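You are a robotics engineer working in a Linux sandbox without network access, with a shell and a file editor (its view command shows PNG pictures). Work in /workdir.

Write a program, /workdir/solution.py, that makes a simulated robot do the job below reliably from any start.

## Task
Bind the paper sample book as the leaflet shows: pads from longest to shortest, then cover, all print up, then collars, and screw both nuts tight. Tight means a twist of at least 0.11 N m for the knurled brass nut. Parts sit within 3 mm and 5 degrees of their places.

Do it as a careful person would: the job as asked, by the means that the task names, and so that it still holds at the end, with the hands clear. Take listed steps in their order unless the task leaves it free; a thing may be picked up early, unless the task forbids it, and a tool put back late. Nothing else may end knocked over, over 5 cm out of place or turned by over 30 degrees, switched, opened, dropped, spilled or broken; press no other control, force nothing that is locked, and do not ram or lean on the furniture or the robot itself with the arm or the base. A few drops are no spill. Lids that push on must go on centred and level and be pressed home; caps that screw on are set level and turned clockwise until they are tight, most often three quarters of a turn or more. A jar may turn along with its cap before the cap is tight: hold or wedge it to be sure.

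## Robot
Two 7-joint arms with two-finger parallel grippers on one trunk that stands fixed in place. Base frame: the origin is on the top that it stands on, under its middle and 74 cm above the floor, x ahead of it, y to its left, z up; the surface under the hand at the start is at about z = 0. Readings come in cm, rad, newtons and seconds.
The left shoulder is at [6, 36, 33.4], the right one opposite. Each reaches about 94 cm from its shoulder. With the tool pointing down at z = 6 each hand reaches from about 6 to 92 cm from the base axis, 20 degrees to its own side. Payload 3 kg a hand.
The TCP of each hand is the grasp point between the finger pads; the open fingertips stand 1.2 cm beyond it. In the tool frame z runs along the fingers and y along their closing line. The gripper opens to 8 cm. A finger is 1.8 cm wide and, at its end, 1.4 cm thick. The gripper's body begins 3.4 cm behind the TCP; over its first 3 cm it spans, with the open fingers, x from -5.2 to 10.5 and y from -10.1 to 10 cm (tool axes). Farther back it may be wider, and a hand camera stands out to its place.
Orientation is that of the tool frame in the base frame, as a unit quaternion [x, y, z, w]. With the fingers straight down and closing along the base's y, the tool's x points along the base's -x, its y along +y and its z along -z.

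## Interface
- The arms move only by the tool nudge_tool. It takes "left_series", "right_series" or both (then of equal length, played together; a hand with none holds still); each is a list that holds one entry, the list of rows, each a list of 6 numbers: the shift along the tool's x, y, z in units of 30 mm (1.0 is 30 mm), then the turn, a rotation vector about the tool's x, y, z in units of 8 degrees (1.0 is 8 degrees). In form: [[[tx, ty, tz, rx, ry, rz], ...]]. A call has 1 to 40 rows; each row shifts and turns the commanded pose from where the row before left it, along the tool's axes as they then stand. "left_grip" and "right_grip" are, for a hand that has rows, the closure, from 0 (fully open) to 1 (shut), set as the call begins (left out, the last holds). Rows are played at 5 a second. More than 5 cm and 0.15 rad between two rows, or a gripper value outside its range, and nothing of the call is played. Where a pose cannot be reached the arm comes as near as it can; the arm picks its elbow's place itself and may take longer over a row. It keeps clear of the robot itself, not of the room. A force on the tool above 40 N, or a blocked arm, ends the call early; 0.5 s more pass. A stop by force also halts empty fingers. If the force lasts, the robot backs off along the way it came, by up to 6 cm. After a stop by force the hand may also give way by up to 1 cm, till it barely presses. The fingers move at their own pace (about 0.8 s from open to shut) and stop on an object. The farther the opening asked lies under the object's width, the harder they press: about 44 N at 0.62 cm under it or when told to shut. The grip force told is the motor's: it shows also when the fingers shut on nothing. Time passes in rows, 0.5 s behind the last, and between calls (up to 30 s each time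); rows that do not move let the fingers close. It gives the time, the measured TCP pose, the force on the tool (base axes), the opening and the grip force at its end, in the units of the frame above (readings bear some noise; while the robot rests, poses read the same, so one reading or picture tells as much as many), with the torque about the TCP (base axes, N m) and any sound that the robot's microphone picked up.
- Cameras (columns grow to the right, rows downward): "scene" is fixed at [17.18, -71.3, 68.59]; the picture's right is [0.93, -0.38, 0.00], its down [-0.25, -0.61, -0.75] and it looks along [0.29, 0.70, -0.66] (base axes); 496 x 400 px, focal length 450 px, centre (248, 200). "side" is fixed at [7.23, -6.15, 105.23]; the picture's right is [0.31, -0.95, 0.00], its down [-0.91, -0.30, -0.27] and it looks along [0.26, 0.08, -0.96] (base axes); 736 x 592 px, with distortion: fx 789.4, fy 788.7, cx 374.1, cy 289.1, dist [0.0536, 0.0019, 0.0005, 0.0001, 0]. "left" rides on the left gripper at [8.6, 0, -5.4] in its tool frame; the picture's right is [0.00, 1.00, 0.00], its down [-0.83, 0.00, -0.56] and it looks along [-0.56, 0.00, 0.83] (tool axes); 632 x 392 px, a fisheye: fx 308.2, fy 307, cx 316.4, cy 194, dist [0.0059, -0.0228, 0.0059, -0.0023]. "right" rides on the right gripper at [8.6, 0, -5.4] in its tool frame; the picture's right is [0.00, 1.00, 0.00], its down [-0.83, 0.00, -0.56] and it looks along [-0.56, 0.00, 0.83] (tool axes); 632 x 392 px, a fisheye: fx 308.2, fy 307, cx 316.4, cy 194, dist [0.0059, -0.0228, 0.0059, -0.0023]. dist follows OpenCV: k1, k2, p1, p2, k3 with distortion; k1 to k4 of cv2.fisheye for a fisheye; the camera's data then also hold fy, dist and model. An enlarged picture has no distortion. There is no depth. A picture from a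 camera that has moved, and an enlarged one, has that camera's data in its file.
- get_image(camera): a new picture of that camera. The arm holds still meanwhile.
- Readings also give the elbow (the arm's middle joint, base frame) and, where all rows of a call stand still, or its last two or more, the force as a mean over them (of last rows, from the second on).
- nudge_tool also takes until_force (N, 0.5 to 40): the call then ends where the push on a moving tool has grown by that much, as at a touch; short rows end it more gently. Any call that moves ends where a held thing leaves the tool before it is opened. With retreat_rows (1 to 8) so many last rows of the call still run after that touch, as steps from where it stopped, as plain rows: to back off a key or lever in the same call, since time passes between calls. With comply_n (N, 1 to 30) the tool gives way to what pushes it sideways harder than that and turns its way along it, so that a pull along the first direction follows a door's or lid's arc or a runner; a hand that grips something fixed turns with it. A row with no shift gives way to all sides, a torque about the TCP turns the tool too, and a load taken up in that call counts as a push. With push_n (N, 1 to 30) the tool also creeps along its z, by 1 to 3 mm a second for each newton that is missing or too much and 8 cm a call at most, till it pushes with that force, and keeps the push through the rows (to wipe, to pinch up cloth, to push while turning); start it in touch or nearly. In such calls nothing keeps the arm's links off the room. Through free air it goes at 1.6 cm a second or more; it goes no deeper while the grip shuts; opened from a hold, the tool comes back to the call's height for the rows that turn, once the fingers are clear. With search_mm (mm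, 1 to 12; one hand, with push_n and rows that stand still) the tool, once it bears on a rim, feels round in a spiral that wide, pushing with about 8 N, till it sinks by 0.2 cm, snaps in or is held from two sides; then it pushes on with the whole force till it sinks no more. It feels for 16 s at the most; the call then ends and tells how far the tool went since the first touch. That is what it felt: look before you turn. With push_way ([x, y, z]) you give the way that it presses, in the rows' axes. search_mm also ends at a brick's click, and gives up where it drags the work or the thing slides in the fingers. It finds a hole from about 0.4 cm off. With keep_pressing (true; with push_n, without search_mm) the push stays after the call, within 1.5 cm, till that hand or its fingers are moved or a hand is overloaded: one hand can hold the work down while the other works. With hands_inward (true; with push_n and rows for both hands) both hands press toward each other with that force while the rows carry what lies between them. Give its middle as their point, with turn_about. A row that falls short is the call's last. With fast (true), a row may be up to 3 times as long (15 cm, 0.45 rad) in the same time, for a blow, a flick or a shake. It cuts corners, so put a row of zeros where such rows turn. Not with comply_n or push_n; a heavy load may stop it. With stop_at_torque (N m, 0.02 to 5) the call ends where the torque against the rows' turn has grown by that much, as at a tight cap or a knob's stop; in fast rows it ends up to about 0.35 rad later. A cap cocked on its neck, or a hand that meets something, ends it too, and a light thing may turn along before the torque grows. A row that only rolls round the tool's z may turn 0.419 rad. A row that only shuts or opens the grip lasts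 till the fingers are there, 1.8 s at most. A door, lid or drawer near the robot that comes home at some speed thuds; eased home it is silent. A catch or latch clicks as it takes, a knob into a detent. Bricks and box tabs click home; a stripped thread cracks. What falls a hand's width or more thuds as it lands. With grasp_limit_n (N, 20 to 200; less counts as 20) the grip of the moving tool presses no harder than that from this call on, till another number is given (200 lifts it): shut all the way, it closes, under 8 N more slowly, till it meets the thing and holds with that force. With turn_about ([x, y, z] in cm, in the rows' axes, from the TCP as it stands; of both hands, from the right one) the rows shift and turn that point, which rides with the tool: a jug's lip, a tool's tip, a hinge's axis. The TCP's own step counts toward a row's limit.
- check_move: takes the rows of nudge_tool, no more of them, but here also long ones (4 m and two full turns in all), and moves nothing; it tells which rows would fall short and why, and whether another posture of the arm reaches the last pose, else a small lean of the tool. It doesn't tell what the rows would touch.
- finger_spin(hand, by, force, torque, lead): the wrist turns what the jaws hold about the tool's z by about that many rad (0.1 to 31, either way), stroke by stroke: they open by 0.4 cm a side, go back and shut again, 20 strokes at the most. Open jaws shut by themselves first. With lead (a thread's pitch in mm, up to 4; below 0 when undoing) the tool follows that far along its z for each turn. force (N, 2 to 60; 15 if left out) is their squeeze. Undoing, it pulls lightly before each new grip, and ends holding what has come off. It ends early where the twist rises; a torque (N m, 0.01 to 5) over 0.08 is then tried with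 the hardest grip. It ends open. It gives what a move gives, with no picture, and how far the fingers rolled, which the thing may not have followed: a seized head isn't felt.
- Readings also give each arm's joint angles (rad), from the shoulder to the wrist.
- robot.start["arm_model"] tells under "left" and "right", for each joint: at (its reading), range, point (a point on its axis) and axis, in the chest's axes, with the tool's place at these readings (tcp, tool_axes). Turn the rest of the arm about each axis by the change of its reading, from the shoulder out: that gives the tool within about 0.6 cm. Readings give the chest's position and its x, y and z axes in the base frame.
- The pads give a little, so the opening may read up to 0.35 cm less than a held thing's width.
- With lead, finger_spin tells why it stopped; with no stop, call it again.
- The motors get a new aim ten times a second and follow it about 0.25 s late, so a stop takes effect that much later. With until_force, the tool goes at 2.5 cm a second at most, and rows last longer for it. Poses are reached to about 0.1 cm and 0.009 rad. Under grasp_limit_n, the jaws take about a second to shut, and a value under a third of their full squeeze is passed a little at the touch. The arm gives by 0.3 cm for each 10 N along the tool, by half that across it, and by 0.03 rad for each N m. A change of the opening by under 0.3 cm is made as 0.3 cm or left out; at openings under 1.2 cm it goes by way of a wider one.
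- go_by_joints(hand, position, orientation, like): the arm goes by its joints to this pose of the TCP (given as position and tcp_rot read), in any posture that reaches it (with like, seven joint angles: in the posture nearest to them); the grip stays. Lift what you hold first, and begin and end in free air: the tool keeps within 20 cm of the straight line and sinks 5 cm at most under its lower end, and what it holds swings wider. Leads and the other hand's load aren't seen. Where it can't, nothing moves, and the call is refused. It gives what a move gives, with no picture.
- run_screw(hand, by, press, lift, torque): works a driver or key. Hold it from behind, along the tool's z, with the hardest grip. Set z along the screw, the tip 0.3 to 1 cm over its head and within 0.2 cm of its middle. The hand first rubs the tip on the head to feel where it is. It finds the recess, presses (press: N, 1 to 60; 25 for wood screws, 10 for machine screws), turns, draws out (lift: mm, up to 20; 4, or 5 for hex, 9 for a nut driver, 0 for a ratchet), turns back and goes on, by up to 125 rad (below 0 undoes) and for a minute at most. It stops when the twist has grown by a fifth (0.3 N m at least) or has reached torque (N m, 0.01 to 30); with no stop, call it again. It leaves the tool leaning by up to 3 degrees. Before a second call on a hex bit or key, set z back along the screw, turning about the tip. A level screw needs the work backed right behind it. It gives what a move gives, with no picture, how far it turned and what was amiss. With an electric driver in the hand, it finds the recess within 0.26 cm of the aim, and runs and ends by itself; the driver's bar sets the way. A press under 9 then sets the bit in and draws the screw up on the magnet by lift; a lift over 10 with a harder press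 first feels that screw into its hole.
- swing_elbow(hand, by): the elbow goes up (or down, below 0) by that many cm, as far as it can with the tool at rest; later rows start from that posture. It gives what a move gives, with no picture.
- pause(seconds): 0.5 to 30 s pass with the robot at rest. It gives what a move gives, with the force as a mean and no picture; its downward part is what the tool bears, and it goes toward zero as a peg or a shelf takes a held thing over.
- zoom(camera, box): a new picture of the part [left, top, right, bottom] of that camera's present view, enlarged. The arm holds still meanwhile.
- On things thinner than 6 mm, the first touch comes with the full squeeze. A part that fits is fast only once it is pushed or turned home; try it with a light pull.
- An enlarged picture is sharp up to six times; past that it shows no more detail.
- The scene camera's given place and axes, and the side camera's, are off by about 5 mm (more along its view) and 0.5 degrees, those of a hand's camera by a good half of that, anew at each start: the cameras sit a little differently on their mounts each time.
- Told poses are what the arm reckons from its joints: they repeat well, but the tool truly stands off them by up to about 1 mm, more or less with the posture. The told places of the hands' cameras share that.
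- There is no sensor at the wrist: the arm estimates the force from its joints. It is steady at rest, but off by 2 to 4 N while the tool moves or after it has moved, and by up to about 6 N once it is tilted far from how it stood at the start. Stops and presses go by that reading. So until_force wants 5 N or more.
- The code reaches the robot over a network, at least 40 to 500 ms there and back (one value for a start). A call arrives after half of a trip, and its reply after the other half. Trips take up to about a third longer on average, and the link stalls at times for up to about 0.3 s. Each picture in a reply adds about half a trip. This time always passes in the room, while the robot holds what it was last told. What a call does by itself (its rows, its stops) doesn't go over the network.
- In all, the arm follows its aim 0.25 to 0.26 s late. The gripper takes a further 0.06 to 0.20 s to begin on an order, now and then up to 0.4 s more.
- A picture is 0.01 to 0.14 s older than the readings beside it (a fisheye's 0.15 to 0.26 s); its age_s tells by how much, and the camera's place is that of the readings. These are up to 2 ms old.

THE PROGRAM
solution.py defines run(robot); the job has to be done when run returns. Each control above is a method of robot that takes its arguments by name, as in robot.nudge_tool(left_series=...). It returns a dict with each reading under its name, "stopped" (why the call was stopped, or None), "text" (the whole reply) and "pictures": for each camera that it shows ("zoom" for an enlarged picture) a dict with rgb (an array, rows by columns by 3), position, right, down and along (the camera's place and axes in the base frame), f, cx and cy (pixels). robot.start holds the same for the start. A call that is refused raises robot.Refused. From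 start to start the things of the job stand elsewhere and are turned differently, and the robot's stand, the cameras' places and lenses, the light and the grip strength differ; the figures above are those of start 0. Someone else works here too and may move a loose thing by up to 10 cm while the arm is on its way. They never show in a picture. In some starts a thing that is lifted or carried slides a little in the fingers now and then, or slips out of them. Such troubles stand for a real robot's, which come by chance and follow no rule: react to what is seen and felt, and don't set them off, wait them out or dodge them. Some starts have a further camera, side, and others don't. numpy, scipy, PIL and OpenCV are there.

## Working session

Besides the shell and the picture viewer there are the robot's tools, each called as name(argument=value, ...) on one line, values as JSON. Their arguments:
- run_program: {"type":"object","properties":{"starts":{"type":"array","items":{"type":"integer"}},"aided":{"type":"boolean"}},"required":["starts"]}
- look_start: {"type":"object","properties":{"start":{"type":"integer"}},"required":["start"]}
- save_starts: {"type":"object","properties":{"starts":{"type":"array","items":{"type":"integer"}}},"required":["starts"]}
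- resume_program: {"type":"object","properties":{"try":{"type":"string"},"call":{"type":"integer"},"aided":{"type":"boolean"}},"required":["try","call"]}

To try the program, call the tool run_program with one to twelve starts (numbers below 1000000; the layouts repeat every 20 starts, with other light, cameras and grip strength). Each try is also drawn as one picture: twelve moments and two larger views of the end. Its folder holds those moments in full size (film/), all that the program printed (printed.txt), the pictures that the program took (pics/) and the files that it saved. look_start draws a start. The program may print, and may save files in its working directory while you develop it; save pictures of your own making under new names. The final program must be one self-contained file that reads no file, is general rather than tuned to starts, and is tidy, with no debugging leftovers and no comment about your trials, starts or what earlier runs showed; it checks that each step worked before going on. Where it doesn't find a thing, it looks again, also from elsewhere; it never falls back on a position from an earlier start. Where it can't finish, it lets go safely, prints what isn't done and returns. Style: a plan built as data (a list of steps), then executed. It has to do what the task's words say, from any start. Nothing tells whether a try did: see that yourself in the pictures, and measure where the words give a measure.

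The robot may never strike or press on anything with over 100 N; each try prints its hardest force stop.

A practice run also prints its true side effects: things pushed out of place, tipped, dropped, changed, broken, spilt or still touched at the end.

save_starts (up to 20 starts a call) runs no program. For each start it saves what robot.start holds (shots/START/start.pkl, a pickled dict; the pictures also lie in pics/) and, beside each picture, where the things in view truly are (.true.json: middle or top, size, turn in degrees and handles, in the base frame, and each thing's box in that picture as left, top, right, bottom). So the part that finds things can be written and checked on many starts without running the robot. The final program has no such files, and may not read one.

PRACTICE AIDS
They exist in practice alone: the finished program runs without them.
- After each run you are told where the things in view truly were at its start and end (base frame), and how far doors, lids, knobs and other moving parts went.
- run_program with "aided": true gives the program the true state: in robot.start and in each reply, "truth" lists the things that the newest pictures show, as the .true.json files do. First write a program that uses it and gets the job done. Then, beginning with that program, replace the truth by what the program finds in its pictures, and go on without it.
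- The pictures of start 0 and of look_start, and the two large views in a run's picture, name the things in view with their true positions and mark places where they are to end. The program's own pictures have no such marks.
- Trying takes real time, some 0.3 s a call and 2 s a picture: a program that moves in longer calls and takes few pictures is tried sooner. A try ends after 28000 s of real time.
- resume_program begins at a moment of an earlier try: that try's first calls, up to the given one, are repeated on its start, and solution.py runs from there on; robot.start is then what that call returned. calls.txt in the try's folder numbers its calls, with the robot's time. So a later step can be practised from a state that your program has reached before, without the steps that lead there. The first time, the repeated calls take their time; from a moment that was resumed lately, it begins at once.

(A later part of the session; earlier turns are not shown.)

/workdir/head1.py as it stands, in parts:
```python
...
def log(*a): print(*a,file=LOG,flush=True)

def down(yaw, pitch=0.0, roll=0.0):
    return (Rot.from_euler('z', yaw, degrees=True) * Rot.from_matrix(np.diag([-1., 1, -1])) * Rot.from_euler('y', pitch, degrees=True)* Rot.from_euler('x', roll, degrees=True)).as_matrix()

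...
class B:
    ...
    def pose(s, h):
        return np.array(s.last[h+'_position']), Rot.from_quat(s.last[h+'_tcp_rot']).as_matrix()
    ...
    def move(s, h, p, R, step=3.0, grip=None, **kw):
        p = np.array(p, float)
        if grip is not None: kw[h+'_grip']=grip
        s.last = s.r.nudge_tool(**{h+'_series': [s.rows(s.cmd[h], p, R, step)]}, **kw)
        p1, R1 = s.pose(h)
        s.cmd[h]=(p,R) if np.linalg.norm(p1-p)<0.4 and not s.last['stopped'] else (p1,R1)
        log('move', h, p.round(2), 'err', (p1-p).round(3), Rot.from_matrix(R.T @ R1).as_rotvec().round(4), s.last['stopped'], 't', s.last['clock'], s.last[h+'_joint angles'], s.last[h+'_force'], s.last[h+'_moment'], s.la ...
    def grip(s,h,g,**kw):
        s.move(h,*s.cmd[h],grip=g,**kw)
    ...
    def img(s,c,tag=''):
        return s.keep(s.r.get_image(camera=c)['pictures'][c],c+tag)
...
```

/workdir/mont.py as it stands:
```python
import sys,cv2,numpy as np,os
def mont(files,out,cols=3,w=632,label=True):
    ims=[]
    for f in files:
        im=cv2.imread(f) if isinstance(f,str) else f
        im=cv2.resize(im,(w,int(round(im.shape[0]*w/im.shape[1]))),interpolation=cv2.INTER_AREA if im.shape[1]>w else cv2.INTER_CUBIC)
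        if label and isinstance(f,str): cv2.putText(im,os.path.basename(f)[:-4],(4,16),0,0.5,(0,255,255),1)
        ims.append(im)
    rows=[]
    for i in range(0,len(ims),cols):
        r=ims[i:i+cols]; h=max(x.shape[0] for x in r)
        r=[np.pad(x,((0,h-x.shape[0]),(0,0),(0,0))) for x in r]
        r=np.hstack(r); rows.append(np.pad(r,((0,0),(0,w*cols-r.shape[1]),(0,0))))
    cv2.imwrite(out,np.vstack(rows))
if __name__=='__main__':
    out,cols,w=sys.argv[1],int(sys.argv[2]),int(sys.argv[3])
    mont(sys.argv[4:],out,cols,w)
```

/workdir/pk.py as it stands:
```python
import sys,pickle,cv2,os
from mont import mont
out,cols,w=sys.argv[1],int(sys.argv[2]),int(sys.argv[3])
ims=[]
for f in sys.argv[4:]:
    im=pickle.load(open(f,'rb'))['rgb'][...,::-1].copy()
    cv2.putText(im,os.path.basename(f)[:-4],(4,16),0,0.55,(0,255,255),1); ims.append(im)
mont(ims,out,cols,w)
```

```bash
cd /workdir && cut -c1-135 runs/006_start0/log.txt | head -120; python3 pk.py v/m.png 3 480 runs/006_start0/p00[1-9]*
```

```text
move right [ 45. -48.  45.] err [-0.02 -0.01  0.03] [ 0.002 -0.002  0.   ] None t 3.0 [-0.063, -0.492, -0.19, 2.251, -0.093, 1.374, -0.
===== purple
move left [40. 30. 33.] err [-0.01  0.04  0.  ] [ 0.002  0.002 -0.002] None t 4.7 [0.147, -0.641, 0.024, 2.679, 0.019, 1.105, 0.159] [1
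move left [45. 48. 45.] err [-0.02  0.03  0.06] [0.002 0.004 0.   ] None t 6.9 [0.0, -0.494, -0.243, 2.244, -0.115, 1.384, -0.192] [-0.
move right [ 38. -10.  25.] err [-0.05 -0.02  0.01] [ 0.      0.     -0.0005] None t 10.6 [0.415, -0.304, 0.272, 2.618, 0.108, 0.82, -0
move right [32.  5. 20.] err [-0.02  0.    0.05] [ 0.0057 -0.     -0.0028] None t 12.6 [0.592, 0.016, 0.415, 2.431, -0.017, 0.693, -0.5
move right [32.2 30.5 11. ] err [-0.05 -0.06 -0.05] [ 0.0028  0.0028 -0.0028] None t 15.2 [0.922, 0.812, 0.347, 1.491, -0.326, 0.899, -
move right [32.2  30.5   4.25] err [-0.05 -0.03 -0.01] [ 0.0057 -0.     -0.0028] None t 16.3 [0.944, 0.932, 0.314, 1.461, -0.358, 0.805
move right [32.2  30.5   2.65] err [-0.04 -0.06  0.01] [ 0.0057 -0.     -0.0028] None t 17.6 [0.949, 0.963, 0.307, 1.447, -0.365, 0.785
move right [32.2  30.5   2.65] err [-0.05 -0.05  0.01] [ 0.0042 -0.0014 -0.0028] None t 19.1 [0.949, 0.962, 0.307, 1.449, -0.365, 0.785
move right [32.2 30.5 11. ] err [-0.04 -0.1  -0.01] [ 0.0028 -0.     -0.0028] None t 20.7 [0.92, 0.808, 0.347, 1.496, -0.326, 0.894, -0
move right [32.2 22.  11. ] err [-0.03 -0.06 -0.01] [-0.0014  0.0042 -0.0028] None t 22.1 [0.798, 0.599, 0.372, 1.871, -0.311, 0.733, -
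move right [17.5 10.  11. ] err [ 0.02 -0.07  0.04] [-0.0014  0.0014 -0.0014] None t 24.0 [0.805, 0.232, 0.487, 2.484, -0.241, 0.468, -
move right [17.5  2.   4. ] err [-0.03 -0.03 -0.02] [ 0.      0.0028 -0.0014] None t 25.4 [0.876, 0.311, 0.291, 2.677, -0.487, 0.19, 0.
move right [17.5  2.   1.3] err [ 0.   -0.01  0.04] [ 0.      0.0028 -0.0014] None t 27.1 [0.976, 0.4, 0.176, 2.642, -0.578, 0.127, 0.1
move right [17.5  2.   1.3] err [-0.05 -0.01  0.02] [ 0.      0.0028 -0.0014] None t 28.5 [0.976, 0.401, 0.176, 2.642, -0.576, 0.127, 0
move right [17.5  2.  14. ] err [-0.09  0.    0.07] [-0.0014  0.0014 -0.0028] None t 30.1 [0.675, -0.073, 0.621, 2.737, 0.098, 0.468, -
move right [ 38. -20.  25.] err [ 0.01 -0.04  0.04] [ 0.0018  0.0008 -0.0023] None t 32.8 [0.309, -0.48, 0.162, 2.775, 0.098, 0.845, -0
move right [ 45. -48.  45.] err [ 0.02 -0.04  0.09] [-0.006  0.     0.   ] None t 35.8 [-0.122, -0.485, -0.145, 2.246, -0.063, 1.377, -
move left [38. 20. 25.] err [-0.11 -0.08 -0.05] [-0.0011  0.0026  0.0005] None t 38.8 [0.415, -0.475, 0.056, 2.779, 0.031, 0.84, -0.342
move left [25.  5. 18.] err [-0.06 -0.04 -0.06] [ 0.0042  0.0014 -0.0014] None t 41.0 [0.801, -0.278, 0.244, 2.824, 0.122, 0.593, -0.63
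move left [17.5  3.  11. ] err [-0.1   0.   -0.01] [ 0.0028  0.     -0.0014] None t 42.4 [0.866, -0.073, 0.396, 2.885, 0.096, 0.326, -0
move left [17.5  3.   2.9] err [-0.09 -0.11 -0.09] [ 0.     -0.0028  0.    ] None t 43.6 [1.033, 0.284, 0.087, 2.808, -0.475, 0.054, 0.
move left [17.5  3.   1.3] err [ 0.01 -0.02  0.3 ] [-0.0014 -0.0042  0.    ] stopped in row 3 (left hand): the force on the tool change
move left [17.51  2.98  1.6 ] err [-0.13  0.04  0.  ] [-0.0028  0.0028  0.    ] None t 46.6 [1.108, 0.333, 0.009, 2.796, -0.506, 0.009,
move left [17.5  3.  11. ] err [-0.06 -0.02  0.07] [-0.      0.0028  0.    ] None t 48.2 [0.752, -0.079, 0.515, 2.883, 0.119, 0.332, -0
move left [17.5  3.  11. ] err [-0.06 -0.03  0.04] [-0.      0.0028  0.    ] None t 49.2 [0.754, -0.077, 0.515, 2.882, 0.117, 0.332, -0
move left [29.5  3.2 11. ] err [-0.02 -0.03  0.  ] [-0.      0.0028  0.0014] None t 50.7 [0.579, 0.059, 0.36, 2.714, -0.059, 0.375, -0.
move left [29.5  3.2  9.2] err [-0.12  0.   -0.07] [-0.      0.0028  0.    ] None t 51.5 [0.586, 0.124, 0.337, 2.71, -0.133, 0.319, -0.
move left [29.6   3.2   9.22] err [-0.086 -0.037 -0.034] [0.0014 0.0014 0.    ] None t 52.3 [0.585, 0.124, 0.337, 2.709, -0.131, 0.321,
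move left [29.59  3.23  9.22] err [-0.089 -0.068 -0.034] [0.0014 0.0014 0.    ] None t 53.1 [0.585, 0.124, 0.337, 2.709, -0.131, 0.321,
move left [29.59  3.26  9.22] err [-0.051  0.002 -0.073] [-0.      0.0028  0.    ] None t 53.9 [0.583, 0.122, 0.337, 2.71, -0.131, 0.32
move left [29.56  3.21  9.24] err [-0.049 -0.047 -0.088] [0.0014 0.0014 0.    ] None t 54.6 [0.585, 0.124, 0.337, 2.709, -0.133, 0.321,
move left [29.55  3.24  9.26] err [-0.052 -0.068 -0.047] [-0.      0.0028  0.    ] None t 55.4 [0.585, 0.122, 0.339, 2.709, -0.129, 0.3
settled 5 [ 0.     0.026 -0.032]
move left [29.55  3.24  8.06] err [-0.102 -0.038 -0.017] [-0.      0.0057  0.0014] None t 57.3 [0.6, 0.164, 0.311, 2.702, -0.188, 0.295
move left [29.55  3.24  2.25] err [-0.032 -0.068  4.   ] [0.0028 0.0057 0.    ] stopped in row 7 (left hand): the force on the tool cha
move left [29.52  3.17  6.25] err [-0.1   0.04  0.01] [0. 0. 0.] None t 60.5 [0.627, 0.227, 0.269, 2.69, -0.253, 0.246, -0.436] [0.1, 0
move left [29.55  3.24 12.  ] err [-0.052  0.042  0.   ] [ 0.0028 -0.0057 -0.0028] None t 61.5 [0.55, 0.021, 0.393, 2.721, -0.005, 0.39
===== blue
move left [ 40.   -18.55  13.  ] err [-0.02  0.08 -0.02] [ 0.     -0.0028 -0.0014] None t 64.0 [0.709, 0.565, 0.328, 1.854, -0.251, 0.7
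move left [ 40.8 -26.5  11. ] err [-0.06  0.05  0.11] [ 0.     -0.0028  0.    ] None t 65.2 [0.819, 0.801, 0.307, 1.491, -0.281, 0.892,
move left [ 40.8  -26.5    4.25] err [0.   0.06 0.08] [ 0.     -0.0028 -0.0014] None t 66.4 [0.838, 0.925, 0.279, 1.461, -0.311, 0.798,
move left [ 40.8  -26.5    2.65] err [0.   0.08 0.07] [ 0.     -0.0028 -0.0014] None t 67.6 [0.843, 0.956, 0.272, 1.447, -0.316, 0.778,
move left [ 40.8  -26.5    2.65] err [0.01 0.08 0.08] [ 0.     -0.0028 -0.0014] None t 69.0 [0.843, 0.956, 0.272, 1.447, -0.316, 0.777,
move left [ 40.8 -26.5  11. ] err [-0.02  0.11  0.05] [-0.0028 -0.0057  0.    ] stopped in row 5 (left hand): the held thing left the t
move left [ 38.  -26.5  11. ] err [-0.07 -0.03  0.06] [-0.0028  0.0028  0.    ] None t 71.6 [0.841, 0.766, 0.314, 1.559, -0.29, 0.864, 
move left [29.5  2.9 11. ] err [0.05 0.03 0.08] [-0.0014  0.0014 -0.0028] None t 74.3 [0.513, 0.063, 0.424, 2.709, -0.073, 0.374, -0.56
move left [29.5   2.9   8.95] err [ 0.03 -0.02  0.04] [-0.      0.0028 -0.0014] None t 75.1 [0.527, 0.14, 0.391, 2.698, -0.173, 0.321, 
settled 0 [-0.019  0.017 -0.062]
move left [29.5   2.9   7.75] err [ 0.02 -0.04  0.07] [-0.      0.0028 -0.0014] None t 77.2 [0.545, 0.182, 0.361, 2.691, -0.227, 0.29, 
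move left [29.5  2.9  2.6] err [ 0.06 -0.1   4.17] [-0.      0.0028 -0.0014] stopped in row 4 (left hand): the force on the tool change
move left [29.56  2.8   6.77] err [-0.06  0.02 -0.02] [0. 0. 0.] None t 80.4 [0.565, 0.218, 0.328, 2.683, -0.278, 0.264, -0.414] [-1.6,
move left [29.5  2.9 12. ] err [-0.06  0.13 -0.04] [-0.0014  0.0014 -0.0014] None t 81.4 [0.494, 0.028, 0.454, 2.714, -0.037, 0.403, -0
===== green
move left [ 23.6  -18.55  13.  ] err [-0.09  0.07 -0.01] [0.0028 0.     0.0028] None t 83.7 [0.792, 0.415, 0.466, 2.133, -0.297, 0.656,
move left [ 23.6 -26.5  11. ] err [-0.09  0.16 -0.03] [-0.      0.0028  0.0014] None t 84.9 [0.913, 0.641, 0.419, 1.819, -0.361, 0.759,
move left [ 23.6  -26.5    4.25] err [-0.06  0.04 -0.06] [ 0.     -0.0028  0.0028] None t 86.1 [0.953, 0.773, 0.363, 1.785, -0.417, 0.6
move left [ 23.6  -26.5    2.65] err [-0.1   0.08 -0.01] [ 0.     -0.0028  0.0028] None t 87.3 [0.962, 0.805, 0.351, 1.775, -0.429, 0.6
move left [ 23.6  -26.5    2.65] err [-0.1   0.09 -0.  ] [ 0.     -0.0028  0.0028] None t 88.8 [0.962, 0.805, 0.351, 1.775, -0.429, 0.6
move left [ 23.6 -26.5  11. ] err [-0.08  0.13 -0.01] [ 0.     -0.0028  0.0028] None t 90.4 [0.911, 0.639, 0.421, 1.82, -0.361, 0.756, 
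move left [ 23.6 -26.5  11. ] err [-0.12  0.1   0.  ] [-0.0014 -0.0014  0.0028] None t 91.2 [0.911, 0.639, 0.419, 1.82, -0.363, 0.756, 
move left [29.5  3.6 11. ] err [ 0.01  0.15 -0.01] [-0.0028 -0.      0.0028] None t 94.0 [0.435, 0.052, 0.492, 2.731, -0.077, 0.363, -0
move left [29.5   3.6   8.95] err [-0.05  0.12 -0.02] [-0.0042  0.0042  0.0028] None t 94.8 [0.452, 0.129, 0.45, 2.721, -0.204, 0.312, 
move left [29.52  3.5   8.94] err [-0.01   0.099  0.005] [-0.0028 -0.      0.0028] None t 95.5 [0.447, 0.133, 0.454, 2.717, -0.194, 0.3
settled 1 [-0.033  0.    -0.   ]
move left [29.52  3.5   7.74] err [-0.     0.049  0.015] [-0.0014  0.0014  0.0028] None t 97.7 [0.473, 0.178, 0.414, 2.709, -0.265, 0.2
move left [29.52  3.5   3.2 ] err [0.04  0.159 3.87 ] [-0.0042 -0.0014  0.0028] stopped in row 4 (left hand): the force on the tool cha
move left [29.56  3.66  7.07] err [-0.03 -0.03 -0.01] [0. 0. 0.] None t 100.2 [0.489, 0.202, 0.386, 2.705, -0.307, 0.258, -0.408] [0.2,
move left [29.52  3.5  12.  ] err [-0.07  -0.001 -0.02 ] [0.0028 0.     0.0014] None t 101.2 [0.414, 0.019, 0.527, 2.726, -0.019, 0.401
===== yellow
move left [40.   21.35 13.  ] err [-0.07  0.02 -0.09] [ 0.0057 -0.0028 -0.0028] None t 103.3 [0.185, -0.091, 0.234, 2.822, 0.063, 0.414
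move left [49.4 30.5 11. ] err [-0.07  0.07 -0.12] [ 0.0071 -0.0014 -0.0028] None t 104.9 [0.03, 0.131, 0.091, 2.606, -0.023, 0.412, -1
move left [49.4  30.5   4.25] err [-0.12  0.04 -0.17] [ 0.0071 -0.0014 -0.0028] None t 106.1 [0.047, 0.342, 0.061, 2.576, -0.079, 0.232
move left [49.4  30.5   2.65] err [-0.11  0.01 -0.11] [ 0.0042 -0.0014 -0.0028] None t 107.3 [0.054, 0.391, 0.052, 2.562, -0.089, 0.194
move left [49.4  30.5   2.65] err [-0.12  0.01 -0.11] [ 0.0042 -0.0014 -0.0028] None t 109.1 [0.056, 0.391, 0.051, 2.564, -0.091, 0.192
move left [49.4 30.5 11. ] err [-0.12 -0.03 -1.96] [ 0.0042  0.0014 -0.0028] stopped in row 4 (left hand): the held thing left the tool
move left [38.  30.5 11. ] err [0.   0.04 0.  ] [ 0.0014 -0.0014  0.0014] None t 111.9 [0.056, -0.129, 0.131, 2.96, 0.061, 0.312, -1.44
move left [29.5  4.3 11. ] err [ 0.02 -0.07  0.02] [-0.      0.0028 -0.0028] None t 114.6 [0.38, 0.044, 0.539, 2.74, -0.065, 0.367, -0.
move left [29.5   4.3   8.95] err [ 0.03  0.01 -0.04] [ 0.0014  0.0014 -0.0028] None t 115.4 [0.393, 0.126, 0.496, 2.733, -0.197, 0.305
settled 0 [-0.01  -0.011  0.031]
move left [29.5   4.3   7.75] err [ 0.03 -0.08  0.19] [ 0.0028  0.     -0.0028] stopped in row 7 (left hand): the force on the tool cha
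move left [29.5  4.3  3.8] err [ 0.03 -0.06  4.14] [ 0.0028  0.     -0.0028] stopped in row 2 (left hand): the force on the tool change
move left [29.53  4.24  7.94] err [-0.01  0.    0.  ] [ 0.0014  0.0014 -0.    ] None t 120.3 [0.41, 0.162, 0.464, 2.724, -0.26, 0.281, 
move left [29.5  4.3 12. ] err [0.   0.04 0.03] [ 0.0014  0.0014 -0.0028] None t 121.3 [0.361, 0.0, 0.571, 2.745, 0.0, 0.398, -0.637] [
===== orange
move left [ 40.   -18.55  13.  ] err [-0.03 -0.01 -0.03] [-0.      0.0057  0.0057] None t 123.8 [0.602, 0.595, 0.45, 1.84, -0.354, 0.78
move left [ 49.4 -26.5  11. ] err [-0.07 -0.03  0.04] [-0.      0.0028  0.0057] None t 125.4 [0.716, 0.99, 0.386, 1.175, -0.374, 1.049,
move left [ 49.4  -26.5    4.25] err [-0.12 -0.04 -0.01] [-0.0014  0.0014  0.0057] None t 126.8 [0.737, 1.105, 0.358, 1.138, -0.393, 0.
move left [ 49.4  -26.5    2.65] err [-0.05  0.03  0.04] [-0.0014  0.0014  0.0057] None t 128.0 [0.742, 1.136, 0.351, 1.121, -0.396, 0.
move left [ 49.4  -26.5    2.65] err [-0.05  0.04  0.03] [-0.      0.0028  0.0057] None t 129.7 [0.742, 1.138, 0.351, 1.121, -0.396, 0.
move left [ 49.4 -26.5  11. ] err [-0.11  0.03 -0.07] [-0.      0.0028  0.0057] None t 131.2 [0.717, 0.984, 0.379, 1.183, -0.367, 1.042
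move left [ 38.  -26.5  11. ] err [-0.04  0.03 -0.02] [-0.0014  0.0014  0.0057] None t 132.6 [0.763, 0.787, 0.41, 1.555, -0.377, 0.88, 
move left [29.5  5.  11. ] err [ 0.04  0.06 -0.06] [-0.0042 -0.0014 -0.0014] None t 135.4 [0.349, 0.028, 0.562, 2.765, -0.047, 0.351, -
move left [29.5   5.    8.95] err [ 0.09 -0.01  0.11] [-0.0014  0.0014 -0.0028] None t 136.2 [0.358, 0.108, 0.52, 2.751, -0.195, 0.3, -
move left [29.44  5.01  8.89] err [0.06  0.033 0.089] [-0.0014  0.0042  0.    ] None t 137.0 [0.36, 0.11, 0.52, 2.754, -0.197, 0.298, -
move left [29.44  4.97  8.86] err [ 0.021 -0.011  0.046] [-0.0014  0.0042 -0.0028] None t 137.8 [0.361, 0.113, 0.518, 2.752, -0.202, 0.
move left [29.48  5.    8.87] err [-0.033 -0.04   0.039] [-0.0014  0.0014 -0.0028] None t 138.5 [0.361, 0.113, 0.518, 2.752, -0.202, 0.
move left [29.53  5.03  8.89] err [ 0.055 -0.031  0.063] [-0.0028 -0.      0.    ] None t 139.3 [0.358, 0.112, 0.518, 2.752, -0.199, 0.
move left [29.46  5.03  8.89] err [0.03  0.039 0.063] [-0.0028 -0.      0.    ] None t 140.1 [0.358, 0.11, 0.52, 2.756, -0.195, 0.295, 
move left [29.47  4.97  8.89] err [ 0.074 -0.045  0.043] [-0.0028 -0.     -0.0028] None t 140.9 [0.361, 0.115, 0.517, 2.751, -0.204, 0.
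settled 5 [ 0.007 -0.07  -0.   ]
move left [29.47  4.97  7.69] err [ 0.094 -0.005  0.653] [-0.0042  0.0042 -0.0028] stopped in row 6 (left hand): the force on the tool 
move left [29.47  4.97  4.4 ] err [0.104 0.035 3.89 ] [-0.0042  0.0042 -0.0028] stopped in row 2 (left hand): the force on the tool cha
move left [29.57  5.01  8.29] err [-0.11 -0.04  0.  ] [0. 0. 0.] None t 145.1 [0.374, 0.138, 0.494, 2.747, -0.253, 0.281, -0.463] [-1.7
move left [29.47  4.97 12.  ] err [-0.026 -0.015  0.08 ] [ 0.0028 -0.0057  0.0071] None t 146.1 [0.333, -0.017, 0.597, 2.766, 0.035, 0.
===== red
move left [40. 30. 33.] err [ 0.15  0.03 -0.03] [0.008 0.    0.006] None t 149.4 [-0.154, -0.663, 0.298, 2.672, 0.211, 1.119, -0.014] [
move left [45. 48. 45.] err [ 0.27  0.02 -0.1 ] [0.008 0.002 0.008] None t 151.6 [-0.319, -0.469, 0.016, 2.244, 0.014, 1.37, -0.318] [0
move right [ 38. -10.  25.] err [0.04 0.17 0.32] [-0.0045  0.0003 -0.0031] None t 155.2 [0.361, -0.307, 0.326, 2.608, 0.136, 0.833, -0.
move right [32.  5. 20.] err [-0.04  0.16  0.43] [ 0.0014 -0.0014 -0.    ] None t 157.2 [0.534, 0.012, 0.473, 2.423, -0.009, 0.707, -0.
move right [23.6 25.5 11. ] err [ 0.07 -0.04 -0.05] [0.0014 0.0042 0.0028] None t 159.4 [0.894, 0.623, 0.428, 1.854, -0.367, 0.747, -0.
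move right [23.6  25.5   4.25] err [-0.06 -0.02 -0.06] [ 0.      0.0028 -0.    ] None t 160.6 [0.935, 0.756, 0.37, 1.822, -0.428, 0.644
move right [23.6  25.5   2.65] err [ 0.01 -0.02 -0.03] [ 0.0028 -0.     -0.    ] None t 161.8 [0.946, 0.787, 0.356, 1.812, -0.44, 0.621
move right [23.6  25.5   2.65] err [ 0.02 -0.01 -0.02] [ 0.0028 -0.      0.0028] None t 163.4 [0.946, 0.787, 0.356, 1.812, -0.44, 0.621
move right [23.6 25.5 11. ] err [-0.03 -0.03 -0.02] [ 0.      0.0028 -0.    ] None t 165.0 [0.892, 0.621, 0.429, 1.855, -0.367, 0.745, 
move right [23.6 22.  11. ] err [-0.06 -0.05 -0.03] [ 0.0028 -0.      0.0028] None t 165.9 [0.846, 0.539, 0.44, 1.998, -0.358, 0.679, -
move right [17.5 10.  11. ] err [ 0.02 -0.04  0.  ] [ 0.0028 -0.      0.0028] None t 167.5 [0.759, 0.239, 0.529, 2.482, -0.274, 0.466, 
move right [17.5 -3.   4. ] err [-0.02 -0.05 -0.08] [ 0.0042  0.0014 -0.    ] None t 169.1 [0.845, 0.248, 0.243, 2.81, -0.607, 0.11, 0.
move right [17.5 -3.   1.3] err [ 0.   -0.02 -0.03] [ 0.0028 -0.      0.0028] None t 170.8 [1.016, 0.354, 0.049, 2.763, -0.74, 0.031, 0
```

View /workdir/v/m.png

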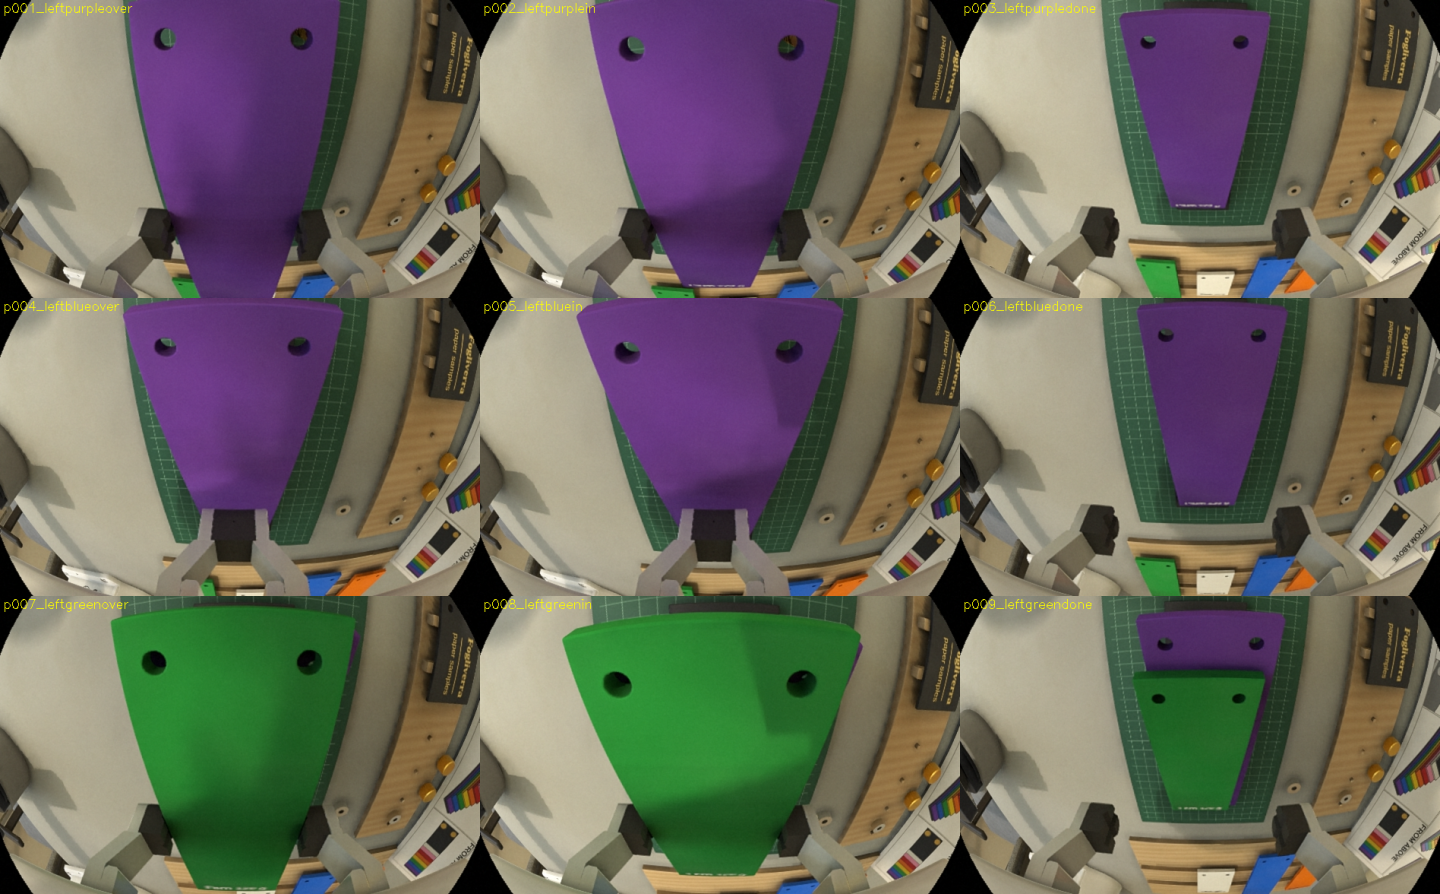

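```bash
cd /workdir && python3 - <<'EOF'
import re
for l in open('runs/006_start0/log.txt'):
    if l.startswith('move'):
        m=re.match(r'move (\w+) (\[.*?\]) err (\[.*?\]) (\[.*?\]) (.*) t ([\d.]+) (\[.*?\]) (\[.*?\]) (\[.*?\]) (.*)',l)
        g=m.groups()
        z=float(g[1][1:-1].split()[2])
        if z<11.5 and g[4]!='None' or z<2.7 or z==11: print(g[0],g[1],g[2],g[4][:110] if g[4]!='None' else '',g[5],g[7],g[9])
    elif l.startswith('=='): print(l.strip())
EOF
```

```text
===== purple
right [32.2 30.5 11. ] [-0.05 -0.06 -0.05]  15.2 [-0.7, -1.4, -0.9] 6.98 0.2 
right [32.2  30.5   2.65] [-0.04 -0.06  0.01]  17.6 [-1.9, -1.1, -1.1] 6.98 0.0 
right [32.2  30.5   2.65] [-0.05 -0.05  0.01]  19.1 [-1.8, -1.3, -1.0] 5.54 25.7 
right [32.2 30.5 11. ] [-0.04 -0.1  -0.01]  20.7 [-1.5, -2.4, -1.5] 5.54 25.6 
right [32.2 22.  11. ] [-0.03 -0.06 -0.01]  22.1 [-2.6, -0.4, -2.3] 5.54 25.9 
right [17.5 10.  11. ] [ 0.02 -0.07  0.04]  24.0 [-1.6, -2.3, -2.7] 5.54 25.8 
right [17.5  2.   1.3] [ 0.   -0.01  0.04]  27.1 [-2.1, -2.3, -2.6] 5.54 25.7 
right [17.5  2.   1.3] [-0.05 -0.01  0.02]  28.5 [-3.2, -2.1, -2.4] 7.22 0.1 
left [17.5  3.  11. ] [-0.1   0.   -0.01]  42.4 [1.2, 0.2, -1.1] 6.98 0.0 
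left [17.5  3.   1.3] [ 0.01 -0.02  0.3 ] stopped in row 3 (left hand): the force on the tool changed by as much as was asked; the commanded pose now li 45.0 [-0.3, -0.1, -0.1] 6.98 0.0 
left [17.51  2.98  1.6 ] [-0.13  0.04  0.  ]  46.6 [0.0, 1.1, -1.6] 5.5 25.9 
left [17.5  3.  11. ] [-0.06 -0.02  0.07]  48.2 [-0.1, 1.3, -2.4] 5.5 25.6 
left [17.5  3.  11. ] [-0.06 -0.03  0.04]  49.2 [-0.8, 0.8, -2.9] 5.5 25.7 
left [29.5  3.2 11. ] [-0.02 -0.03  0.  ]  50.7 [-2.2, 1.5, -2.4] 5.5 26.1 
left [29.55  3.24  2.25] [-0.032 -0.068  4.   ] stopped in row 7 (left hand): the force on the tool changed by as much as was asked; the commanded pose now li 59.5 [-0.8, 0.9, 1.3] 5.54 25.7 
===== blue
left [ 40.8 -26.5  11. ] [-0.06  0.05  0.11]  65.2 [0.3, 0.8, -0.5] 6.9 0.0 
left [ 40.8  -26.5    2.65] [0.   0.08 0.07]  67.6 [-1.2, 1.3, 0.3] 6.9 0.0 
left [ 40.8  -26.5    2.65] [0.01 0.08 0.08]  69.0 [-1.3, 1.5, 0.3] 5.54 25.9 
left [ 40.8 -26.5  11. ] [-0.02  0.11  0.05] stopped in row 5 (left hand): the held thing left the tool; the commanded pose is now the measured one 70.7 [0.7, 0.1, -0.8] 4.37 0.0 
left [ 38.  -26.5  11. ] [-0.07 -0.03  0.06]  71.6 [-0.9, 1.2, -0.7] 1.83 0.1 
left [29.5  2.9 11. ] [0.05 0.03 0.08]  74.3 [-0.9, -0.3, -2.0] 0.0 34.1 
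left [29.5  2.9  2.6] [ 0.06 -0.1   4.17] stopped in row 4 (left hand): the force on the tool changed by as much as was asked; the commanded pose now li 78.8 [-2.0, 0.9, 2.4] 0.0 33.8 
===== green
left [ 23.6 -26.5  11. ] [-0.09  0.16 -0.03]  84.9 [-0.1, 1.4, -0.6] 6.94 0.0 
left [ 23.6  -26.5    2.65] [-0.1   0.08 -0.01]  87.3 [-0.1, 1.8, 0.3] 6.94 0.0 
left [ 23.6  -26.5    2.65] [-0.1   0.09 -0.  ]  88.8 [-0.1, 1.6, 0.6] 5.54 25.9 
left [ 23.6 -26.5  11. ] [-0.08  0.13 -0.01]  90.4 [-0.3, 1.8, -3.0] 5.54 26.0 
left [ 23.6 -26.5  11. ] [-0.12  0.1   0.  ]  91.2 [0.0, 1.7, -3.3] 5.54 25.8 
left [29.5  3.6 11. ] [ 0.01  0.15 -0.01]  94.0 [0.0, -1.0, -0.8] 5.54 25.9 
left [29.52  3.5   3.2 ] [0.04  0.159 3.87 ] stopped in row 4 (left hand): the force on the tool changed by as much as was asked; the commanded pose now li 99.2 [0.6, 1.0, 0.5] 5.54 26.1 
===== yellow
left [49.4 30.5 11. ] [-0.07  0.07 -0.12]  104.9 [-1.4, 0.7, -0.9] 6.94 0.0 
left [49.4  30.5   2.65] [-0.11  0.01 -0.11]  107.3 [-0.9, 0.9, 0.0] 6.94 0.0 
left [49.4  30.5   2.65] [-0.12  0.01 -0.11]  109.1 [-0.9, 1.1, 0.0] 5.54 26.4 
left [49.4 30.5 11. ] [-0.12 -0.03 -1.96] stopped in row 4 (left hand): the held thing left the tool; the commanded pose is now the measured one 110.3 [-0.2, 1.1, -0.5] 4.1 0.1 
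left [38.  30.5 11. ] [0.   0.04 0.  ]  111.9 [2.3, 0.8, -1.5] 0.0 10.9 
left [29.5  4.3 11. ] [ 0.02 -0.07  0.02]  114.6 [-0.5, 2.2, -0.5] 0.0 11.4 
left [29.5   4.3   7.75] [ 0.03 -0.08  0.19] stopped in row 7 (left hand): the force on the tool changed by as much as was asked; the commanded pose now li 117.8 [-0.7, 0.1, 1.0] 0.0 11.6 
left [29.5  4.3  3.8] [ 0.03 -0.06  4.14] stopped in row 2 (left hand): the force on the tool changed by as much as was asked; the commanded pose now li 119.0 [0.4, 0.2, 1.0] 0.0 11.6 
===== orange
left [ 49.4 -26.5  11. ] [-0.07 -0.03  0.04]  125.4 [-1.2, 1.1, -0.7] 6.9 0.0 
left [ 49.4  -26.5    2.65] [-0.05  0.03  0.04]  128.0 [-0.6, 1.4, -0.8] 6.9 0.0 
left [ 49.4  -26.5    2.65] [-0.05  0.04  0.03]  129.7 [-0.8, 1.6, -0.4] 5.54 25.6 
left [ 49.4 -26.5  11. ] [-0.11  0.03 -0.07]  131.2 [-0.5, 0.5, -1.7] 5.54 25.9 
left [ 38.  -26.5  11. ] [-0.04  0.03 -0.02]  132.6 [-0.4, 0.6, -1.8] 5.54 25.7 
left [29.5  5.  11. ] [ 0.04  0.06 -0.06]  135.4 [-0.8, -0.7, -1.2] 5.5 24.1 
left [29.47  4.97  7.69] [ 0.094 -0.005  0.653] stopped in row 6 (left hand): the force on the tool changed by as much as was asked; the commanded pose now li 142.7 [-0.9, 0.8, -0.8] 5.5 24.5 
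left [29.47  4.97  4.4 ] [0.104 0.035 3.89 ] stopped in row 2 (left hand): the force on the tool changed by as much as was asked; the commanded pose now li 143.9 [-0.5, 0.3, -1.6] 5.5 24.9 
===== red
right [23.6 25.5 11. ] [ 0.07 -0.04 -0.05]  159.4 [-1.7, -0.4, -3.1] 6.94 0.1 
right [23.6  25.5   2.65] [ 0.01 -0.02 -0.03]  161.8 [-0.5, -1.5, -1.3] 6.94 0.1 
right [23.6  25.5   2.65] [ 0.02 -0.01 -0.02]  163.4 [-0.5, -1.7, -1.5] 5.54 25.3 
right [23.6 25.5 11. ] [-0.03 -0.03 -0.02]  165.0 [0.6, -1.8, -2.7] 5.54 25.9 
right [23.6 22.  11. ] [-0.06 -0.05 -0.03]  165.9 [-2.8, -2.7, -3.4] 5.54 25.7 
right [17.5 10.  11. ] [ 0.02 -0.04  0.  ]  167.5 [-1.4, -0.7, -3.3] 5.54 25.8 
right [17.5 -3.   1.3] [ 0.   -0.02 -0.03]  170.8 [-1.8, -2.3, -2.5] 5.54 25.4 
right [17.5 -3.   1.3] [ 0.03 -0.03 -0.03]  171.8 [-3.5, -1.1, -1.8] 7.22 0.1 
left [17.5  2.  11. ] [-0.14  0.05  0.07]  185.7 [-1.7, 2.0, -0.7] 6.9 0.0 
left [17.5  2.   1.3] [-0.14  0.01  0.05]  188.1 [-0.2, 0.9, 0.5] 6.9 0.1 
left [17.5  2.   1.3] [-0.14  0.03  0.04]  189.6 [0.0, 0.9, 1.1] 5.5 26.1 
left [17.5  2.  11. ] [-0.17  0.06  0.08]  191.2 [0.3, 1.8, -3.8] 5.5 25.9 
left [17.5  2.  11. ] [-0.15  0.03  0.06]  192.0 [0.4, 1.9, -3.8] 5.5 26.1 
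left [29.5  5.7 11. ] [-0.07  0.02  0.03]  193.6 [-1.3, 1.1, -1.8] 5.5 26.1 
left [29.6   5.74  7.92] [-0.07  -0.007  0.921] stopped in row 5 (left hand): the force on the tool changed by as much as was asked; the commanded pose now li 200.7 [-1.5, 1.1, -0.8] 5.5 26.3 
left [29.6   5.74  5.25] [-0.03  -0.107  2.66 ] stopped in row 5 (left hand): the force on the tool changed by as much as was asked; the commanded pose now li 202.3 [-1.0, 1.9, -1.1] 5.5 26.6 
===== pink
left [40.8 30.5 11. ] [ 0.    0.09 -0.09]  208.2 [0.9, 0.3, -0.8] 6.9 0.0 
left [40.8  30.5   2.65] [ 0.04  0.06 -0.04]  210.6 [-0.8, 0.5, 0.9] 6.9 0.1 
left [40.8  30.5   2.65] [ 0.02  0.08 -0.08]  212.2 [-0.2, 1.5, 0.8] 5.54 26.1 
left [40.8 30.5 11. ] [-0.03  0.01 -0.04]  213.7 [-0.1, 0.3, -1.5] 5.54 26.1 
left [38.  30.5 11. ] [ 0.    0.07 -0.07]  214.5 [0.2, 0.8, -2.1] 5.54 25.7 
left [29.5  6.4 11. ] [0.06 0.02 0.02]  216.9 [0.7, 2.1, -1.0] 5.54 25.5 
left [29.43  6.36  7.66] [0.08  0.005 1.097] stopped in row 4 (left hand): the force on the tool changed by as much as was asked; the commanded pose now li 220.8 [-0.2, -0.8, 0.7] 5.54 26.2 
left [29.43  6.36  5.6 ] [ 0.09  -0.015  3.16 ] stopped in row 2 (left hand): the force on the tool changed by as much as was asked; the commanded pose now li 222.0 [-1.2, -1.0, 0.7] 5.54 25.8 
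===== white
left [ 32.2 -26.5  11. ] [-0.04  0.05 -0.1 ]  227.6 [0.2, 2.5, -0.9] 6.9 0.2 
left [ 32.2  -26.5    2.65] [ 0.03  0.08 -0.05]  230.0 [-0.9, 3.0, 0.4] 6.9 0.2 
left [ 32.2  -26.5    2.65] [ 0.03  0.08 -0.05]  231.6 [-0.8, 3.0, 0.5] 5.54 26.0 
left [ 32.2 -26.5  11. ] [ 0.03  0.12 -0.1 ]  233.4 [-0.8, 1.4, -1.8] 5.54 25.6 
left [ 32.2 -26.5  11. ] [ 0.    0.1  -0.12]  234.2 [-0.7, 1.7, -1.2] 5.54 25.6 
left [29.5  7.1 11. ] [ 0.04  0.03 -0.03]  237.3 [-0.6, 0.3, -0.4] 5.54 25.8 
left [29.38  7.3   7.7 ] [ 0.152 -0.287  1.359] stopped in row 2 (left hand): the force on the tool changed by as much as was asked; the commanded pose now li 244.1 [-2.3, 1.2, 5.2] 5.54 26.1 
left [29.38  7.3   6.2 ] [ 0.162 -0.307  2.86 ] stopped in row 2 (left hand): the force on the tool changed by as much as was asked; the commanded pose now li 245.2 [-2.3, 1.0, 2.0] 5.54 26.3 
===== front cover
left [45.5 11.7 11. ] [-0.02  0.11 -0.11]  249.7 [-1.0, 0.8, 0.6] 6.94 0.2 
left [45.5 11.7  2.6] [ 0.04  0.02 -0.05]  252.2 [-1.1, 1.6, 0.4] 6.94 0.2 
left [45.5 11.7  2.6] [-0.07  0.07 -0.03]  253.8 [-0.7, 0.9, -0.6] 5.54 25.7 
left [45.5 11.7 11. ] [-0.14  0.06 -0.07]  255.4 [-0.3, 1.1, -1.1] 5.54 24.9 
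left [38.  11.7 11. ] [-0.05  0.08 -0.02]  256.6 [0.7, 1.3, -0.3] 5.54 26.1 
left [29.5  7.8 11. ] [-0.02  0.1  -0.04]  258.0 [1.2, 2.5, -2.5] 5.54 25.0 
left [29.5   7.77  9.08] [ 0.141 -0.181  0.169] stopped in row 1 (left hand): the force on the tool passed its limit at 40 N (the readings are from after the  261.3 [-0.8, 0.0, 2.7] 5.5 22.6 
left [29.48  7.77  7.86] [ 0.097 -0.179  1.388] stopped in row 2 (left hand): the force on the tool changed by as much as was asked; the commanded pose now li 264.8 [-1.2, -0.6, 6.5] 5.5 23.0 
left [29.48  7.77  6.75] [ 0.107 -0.229  2.48 ] stopped in row 2 (left hand): the force on the tool changed by as much as was asked; the commanded pose now li 265.9 [-2.2, 0.2, 5.8] 5.5 23.3 
```

View /workdir/runs/006_start0/film.png

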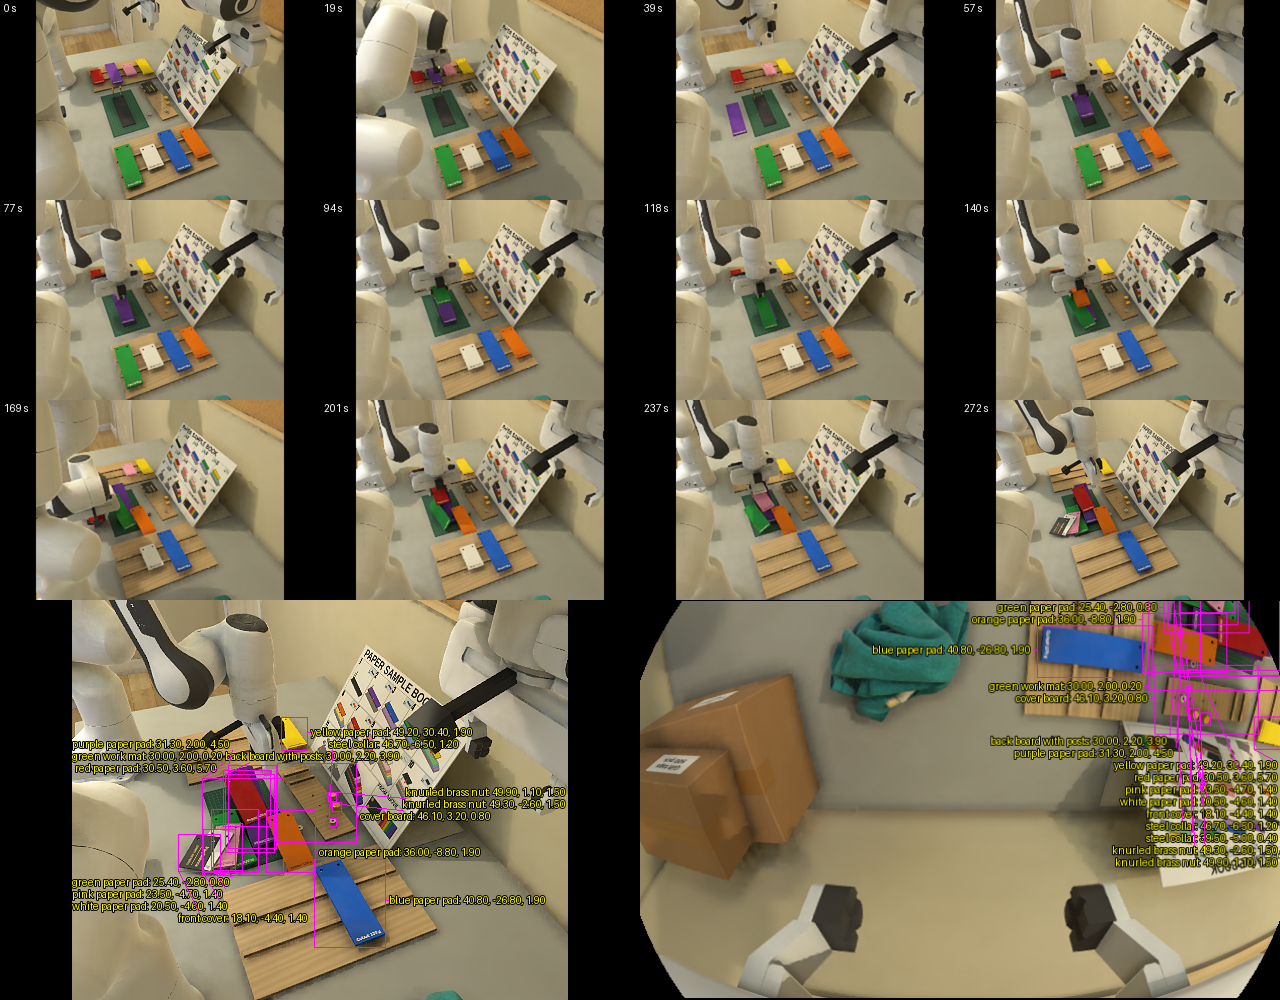

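```bash
cd /workdir && cat head1.py > solution.py && cat >> solution.py <<'EOF'

def settle(b,h,p,R,off=(0,0,0),tol=0.035):
    for i in range(6):
        pp,RR=b.pose(h); e=np.array(p)-(pp+RR@np.array(off,float))
        if np.hypot(*e[:2])<tol: break
        b.move(h,b.cmd[h][0]+e*[0.8,0.8,0.5],R)
    log('settled',i,e.round(3))
def pick(b,h,c,ztcp,R,opening=7.0,top=11,force=35):
    b.move(h,[c[0],c[1],top],R,grip=1-opening/8)
    b.move(h,[c[0],c[1],ztcp+1.6],R)
    b.move(h,[c[0],c[1],ztcp],R,step=0.6,until_force=8)
    b.grip(h,1,grasp_limit_n=force)
    b.move(h,[c[0],c[1],top],R,step=2)
    return not b.last['stopped']
def truth(b,n):
    r=b.r.get_image(camera='side'); t=[t for t in r['truth'] if n in t['name']]; log('truth',t); return t
def run(robot):
    b=B(robot); T=robot.start['truth']
    g=lambda n:[t for t in T if n in t['name']]
    bk=g('back')[0]; c=np.array(bk['centre']); hy=c[1]+8.8
    L=down(-90); zs=0.7; SX=16.3
    b.move('right',[45,-48,45],down(0))
    for name in ['purple','blue','green','yellow','orange','red','pink','white','front cover']:
        t=g(name)[0]; P=np.array(t['centre']); ln,_,th=t['size']; zb=1.6; Rg=down(t['yaw'])
        log('=====',name)
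        if name in('purple','red'):
            b.move('left',[40,30,33],down(0)); b.move('left',[45,48,45],down(0))
            b.move('right',[38,-10,25],down(45))
            off=0 if name=='purple' else -5.0
            b.move('right',[32,5,20],down(90))
            while not pick(b,'right',P+[0,off,0],2.65,down(90)): pass
            b.move('right',[P[0],c[1]+20,11],down(90))
            b.move('right',[SX,c[1]+8,11],down(90))
            b.move('right',[SX,c[1]+off,4],down(90))
            b.move('right',[SX,c[1]+off,1.3],down(90),step=0.6,until_force=8)
            b.grip('right',0.15)
            b.move('right',[SX,c[1]+off,14],down(90))
            b.move('right',[38,-20,25],down(45))
            b.move('right',[45,-48,45],down(0))
            b.move('left',[38,20,25],down(-45))
            b.move('left',[25,5,18],L)
            P=np.array([SX,c[1],0.3]); zb=0
        else: b.move('left',[min(P[0],40),P[1]*0.7,13],Rg)
        gz=max(zb-0.35,0.1)+1.2
        gy=0.0
        if name=='purple': gy=1.0
        while not pick(b,'left',P+[0,gy,0],gz,Rg):
            P=np.array(truth(b,name)[0]['centre'])
        below=gz-zb; d=ln/2-1.2-gy
        b.move('left',[min(P[0],38),P[1]+gy,11],L)
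        b.move('left',[c[0],hy-d,11],L)
        b.move('left',[c[0],hy-d,7.5+0.4+below],L)
        settle(b,'left',[c[0],hy,7.9],L,off=(d,0,below))
        im=b.img('left',name+'over')
        p=b.cmd['left'][0].copy()
        b.move('left',p-[0,0,1.2],L,step=0.2,until_force=6)
        im=b.img('left',name+'in')
        p[2]=zs+1.2+0.1
        b.move('left',p,L,step=0.4,until_force=8)
        if b.last['stopped']: return
        b.grip('left',0.1)
        p[2]=12
        b.move('left',p,L)
        im=b.img('left',name+'done')
        truth(b,'back')
        zs+=th
    b.move('left',[35,5,14],down(0))
EOF
cat > lg.py <<'EOF'
import re,sys
for l in open(sys.argv[1]):
    if l.startswith('move'):
        m=re.match(r'move (\w+) (\[.*?\]) err (\[.*?\]) (\[.*?\]) (.*) t ([\d.]+) (\[.*?\]) (\[.*?\]) (\[.*?\]) (.*)',l)
        g=m.groups()
        z=float(g[1][1:-1].split()[2])
        if g[4]!='None' or z<float(sys.argv[2]): print(g[0][0],' '.join(g[1].split()),' '.join(g[2].split()),g[4][:110] if g[4]!='None' else '',g[5],g[7],g[9])
    else: print(l.strip()[:int(sys.argv[3]) if len(sys.argv)>3 else 140])
EOF
```

```text
(no output)
```

run_program(starts=[0], aided=true)

```text
start 0: the program ran to its end; ended at 59 s after 38 calls; force stops 1, the hardest at 40 N; side effects: pad purple is still touched; picture: runs/007_start0/film.png
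truly, at the start (base frame, cm): back board with posts middle [29.5, 2.0, 3.9], turned -90.0 degrees; purple paper pad middle [32.2, 30.5, 1.9], turned -90.0 degrees; blue paper pad middle [40.8, -26.5, 1.9], turned -90.0 degrees; green paper pad middle [23.6, -26.5, 1.9], turned -90.0 degrees; yellow paper pad middle [49.4, 30.5, 1.9], turned -90.0 degrees; orange paper pad middle [49.4, -26.5, 1.9], turned -90.0 degrees; red paper pad middle [23.6, 30.5, 1.9], turned -90.0 degrees; pink paper pad middle [40.8, 30.5, 1.9], turned -90.0 degrees; white paper pad middle [32.2, -26.5, 1.9], turned -90.0 degrees; front cover middle [45.5, 11.7, 1.8], turned -86.0 degrees; steel collar middle [46.7, -6.5, 1.2], turned -113.0 degrees; steel collar middle [39.5, -5.0, 0.4], turned 124.0 degrees; knurled brass nut middle [49.3, -2.6, 1.5], turned -127.0 degrees; knurled brass nut middle [49.9, 1.1, 1.5], turned 22.0 degrees; sample book leaflet middle [62.6, 2.0, 13.3], turned -90.0 degrees; left pad board middle [36.5, 30.5, 0.8], turned -90.0 degrees
truly, at the end (base frame, cm): back board with posts middle [29.5, 2.0, 4.0], turned -90.0 degrees; purple paper pad middle [29.5, 2.4, 4.9], turned -90.0 degrees; blue paper pad middle [40.8, -26.5, 1.9], turned -90.0 degrees; green paper pad middle [23.6, -26.5, 1.9], turned -90.0 degrees; yellow paper pad middle [49.4, 30.5, 1.9], turned -90.0 degrees; orange paper pad middle [49.4, -26.5, 1.9], turned -90.0 degrees; red paper pad middle [23.6, 30.5, 1.9], turned -90.0 degrees; pink paper pad middle [40.8, 30.5, 1.9], turned -90.0 degrees; white paper pad middle [32.2, -26.5, 1.9], turned -90.0 degrees; front cover middle [45.5, 11.7, 1.8], turned -86.0 degrees; steel collar middle [46.7, -6.5, 1.2], turned -113.0 degrees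; steel collar middle [39.5, -5.0, 0.4], turned 124.0 degrees; knurled brass nut middle [49.3, -2.6, 1.5], turned -127.0 degrees; knurled brass nut middle [49.9, 1.1, 1.5], turned 22.0 degrees; green work mat middle [29.5, 2.0, 0.2], turned -90.0 degrees; cover board middle [46.1, 3.2, 0.8], turned -86.0 degrees
```

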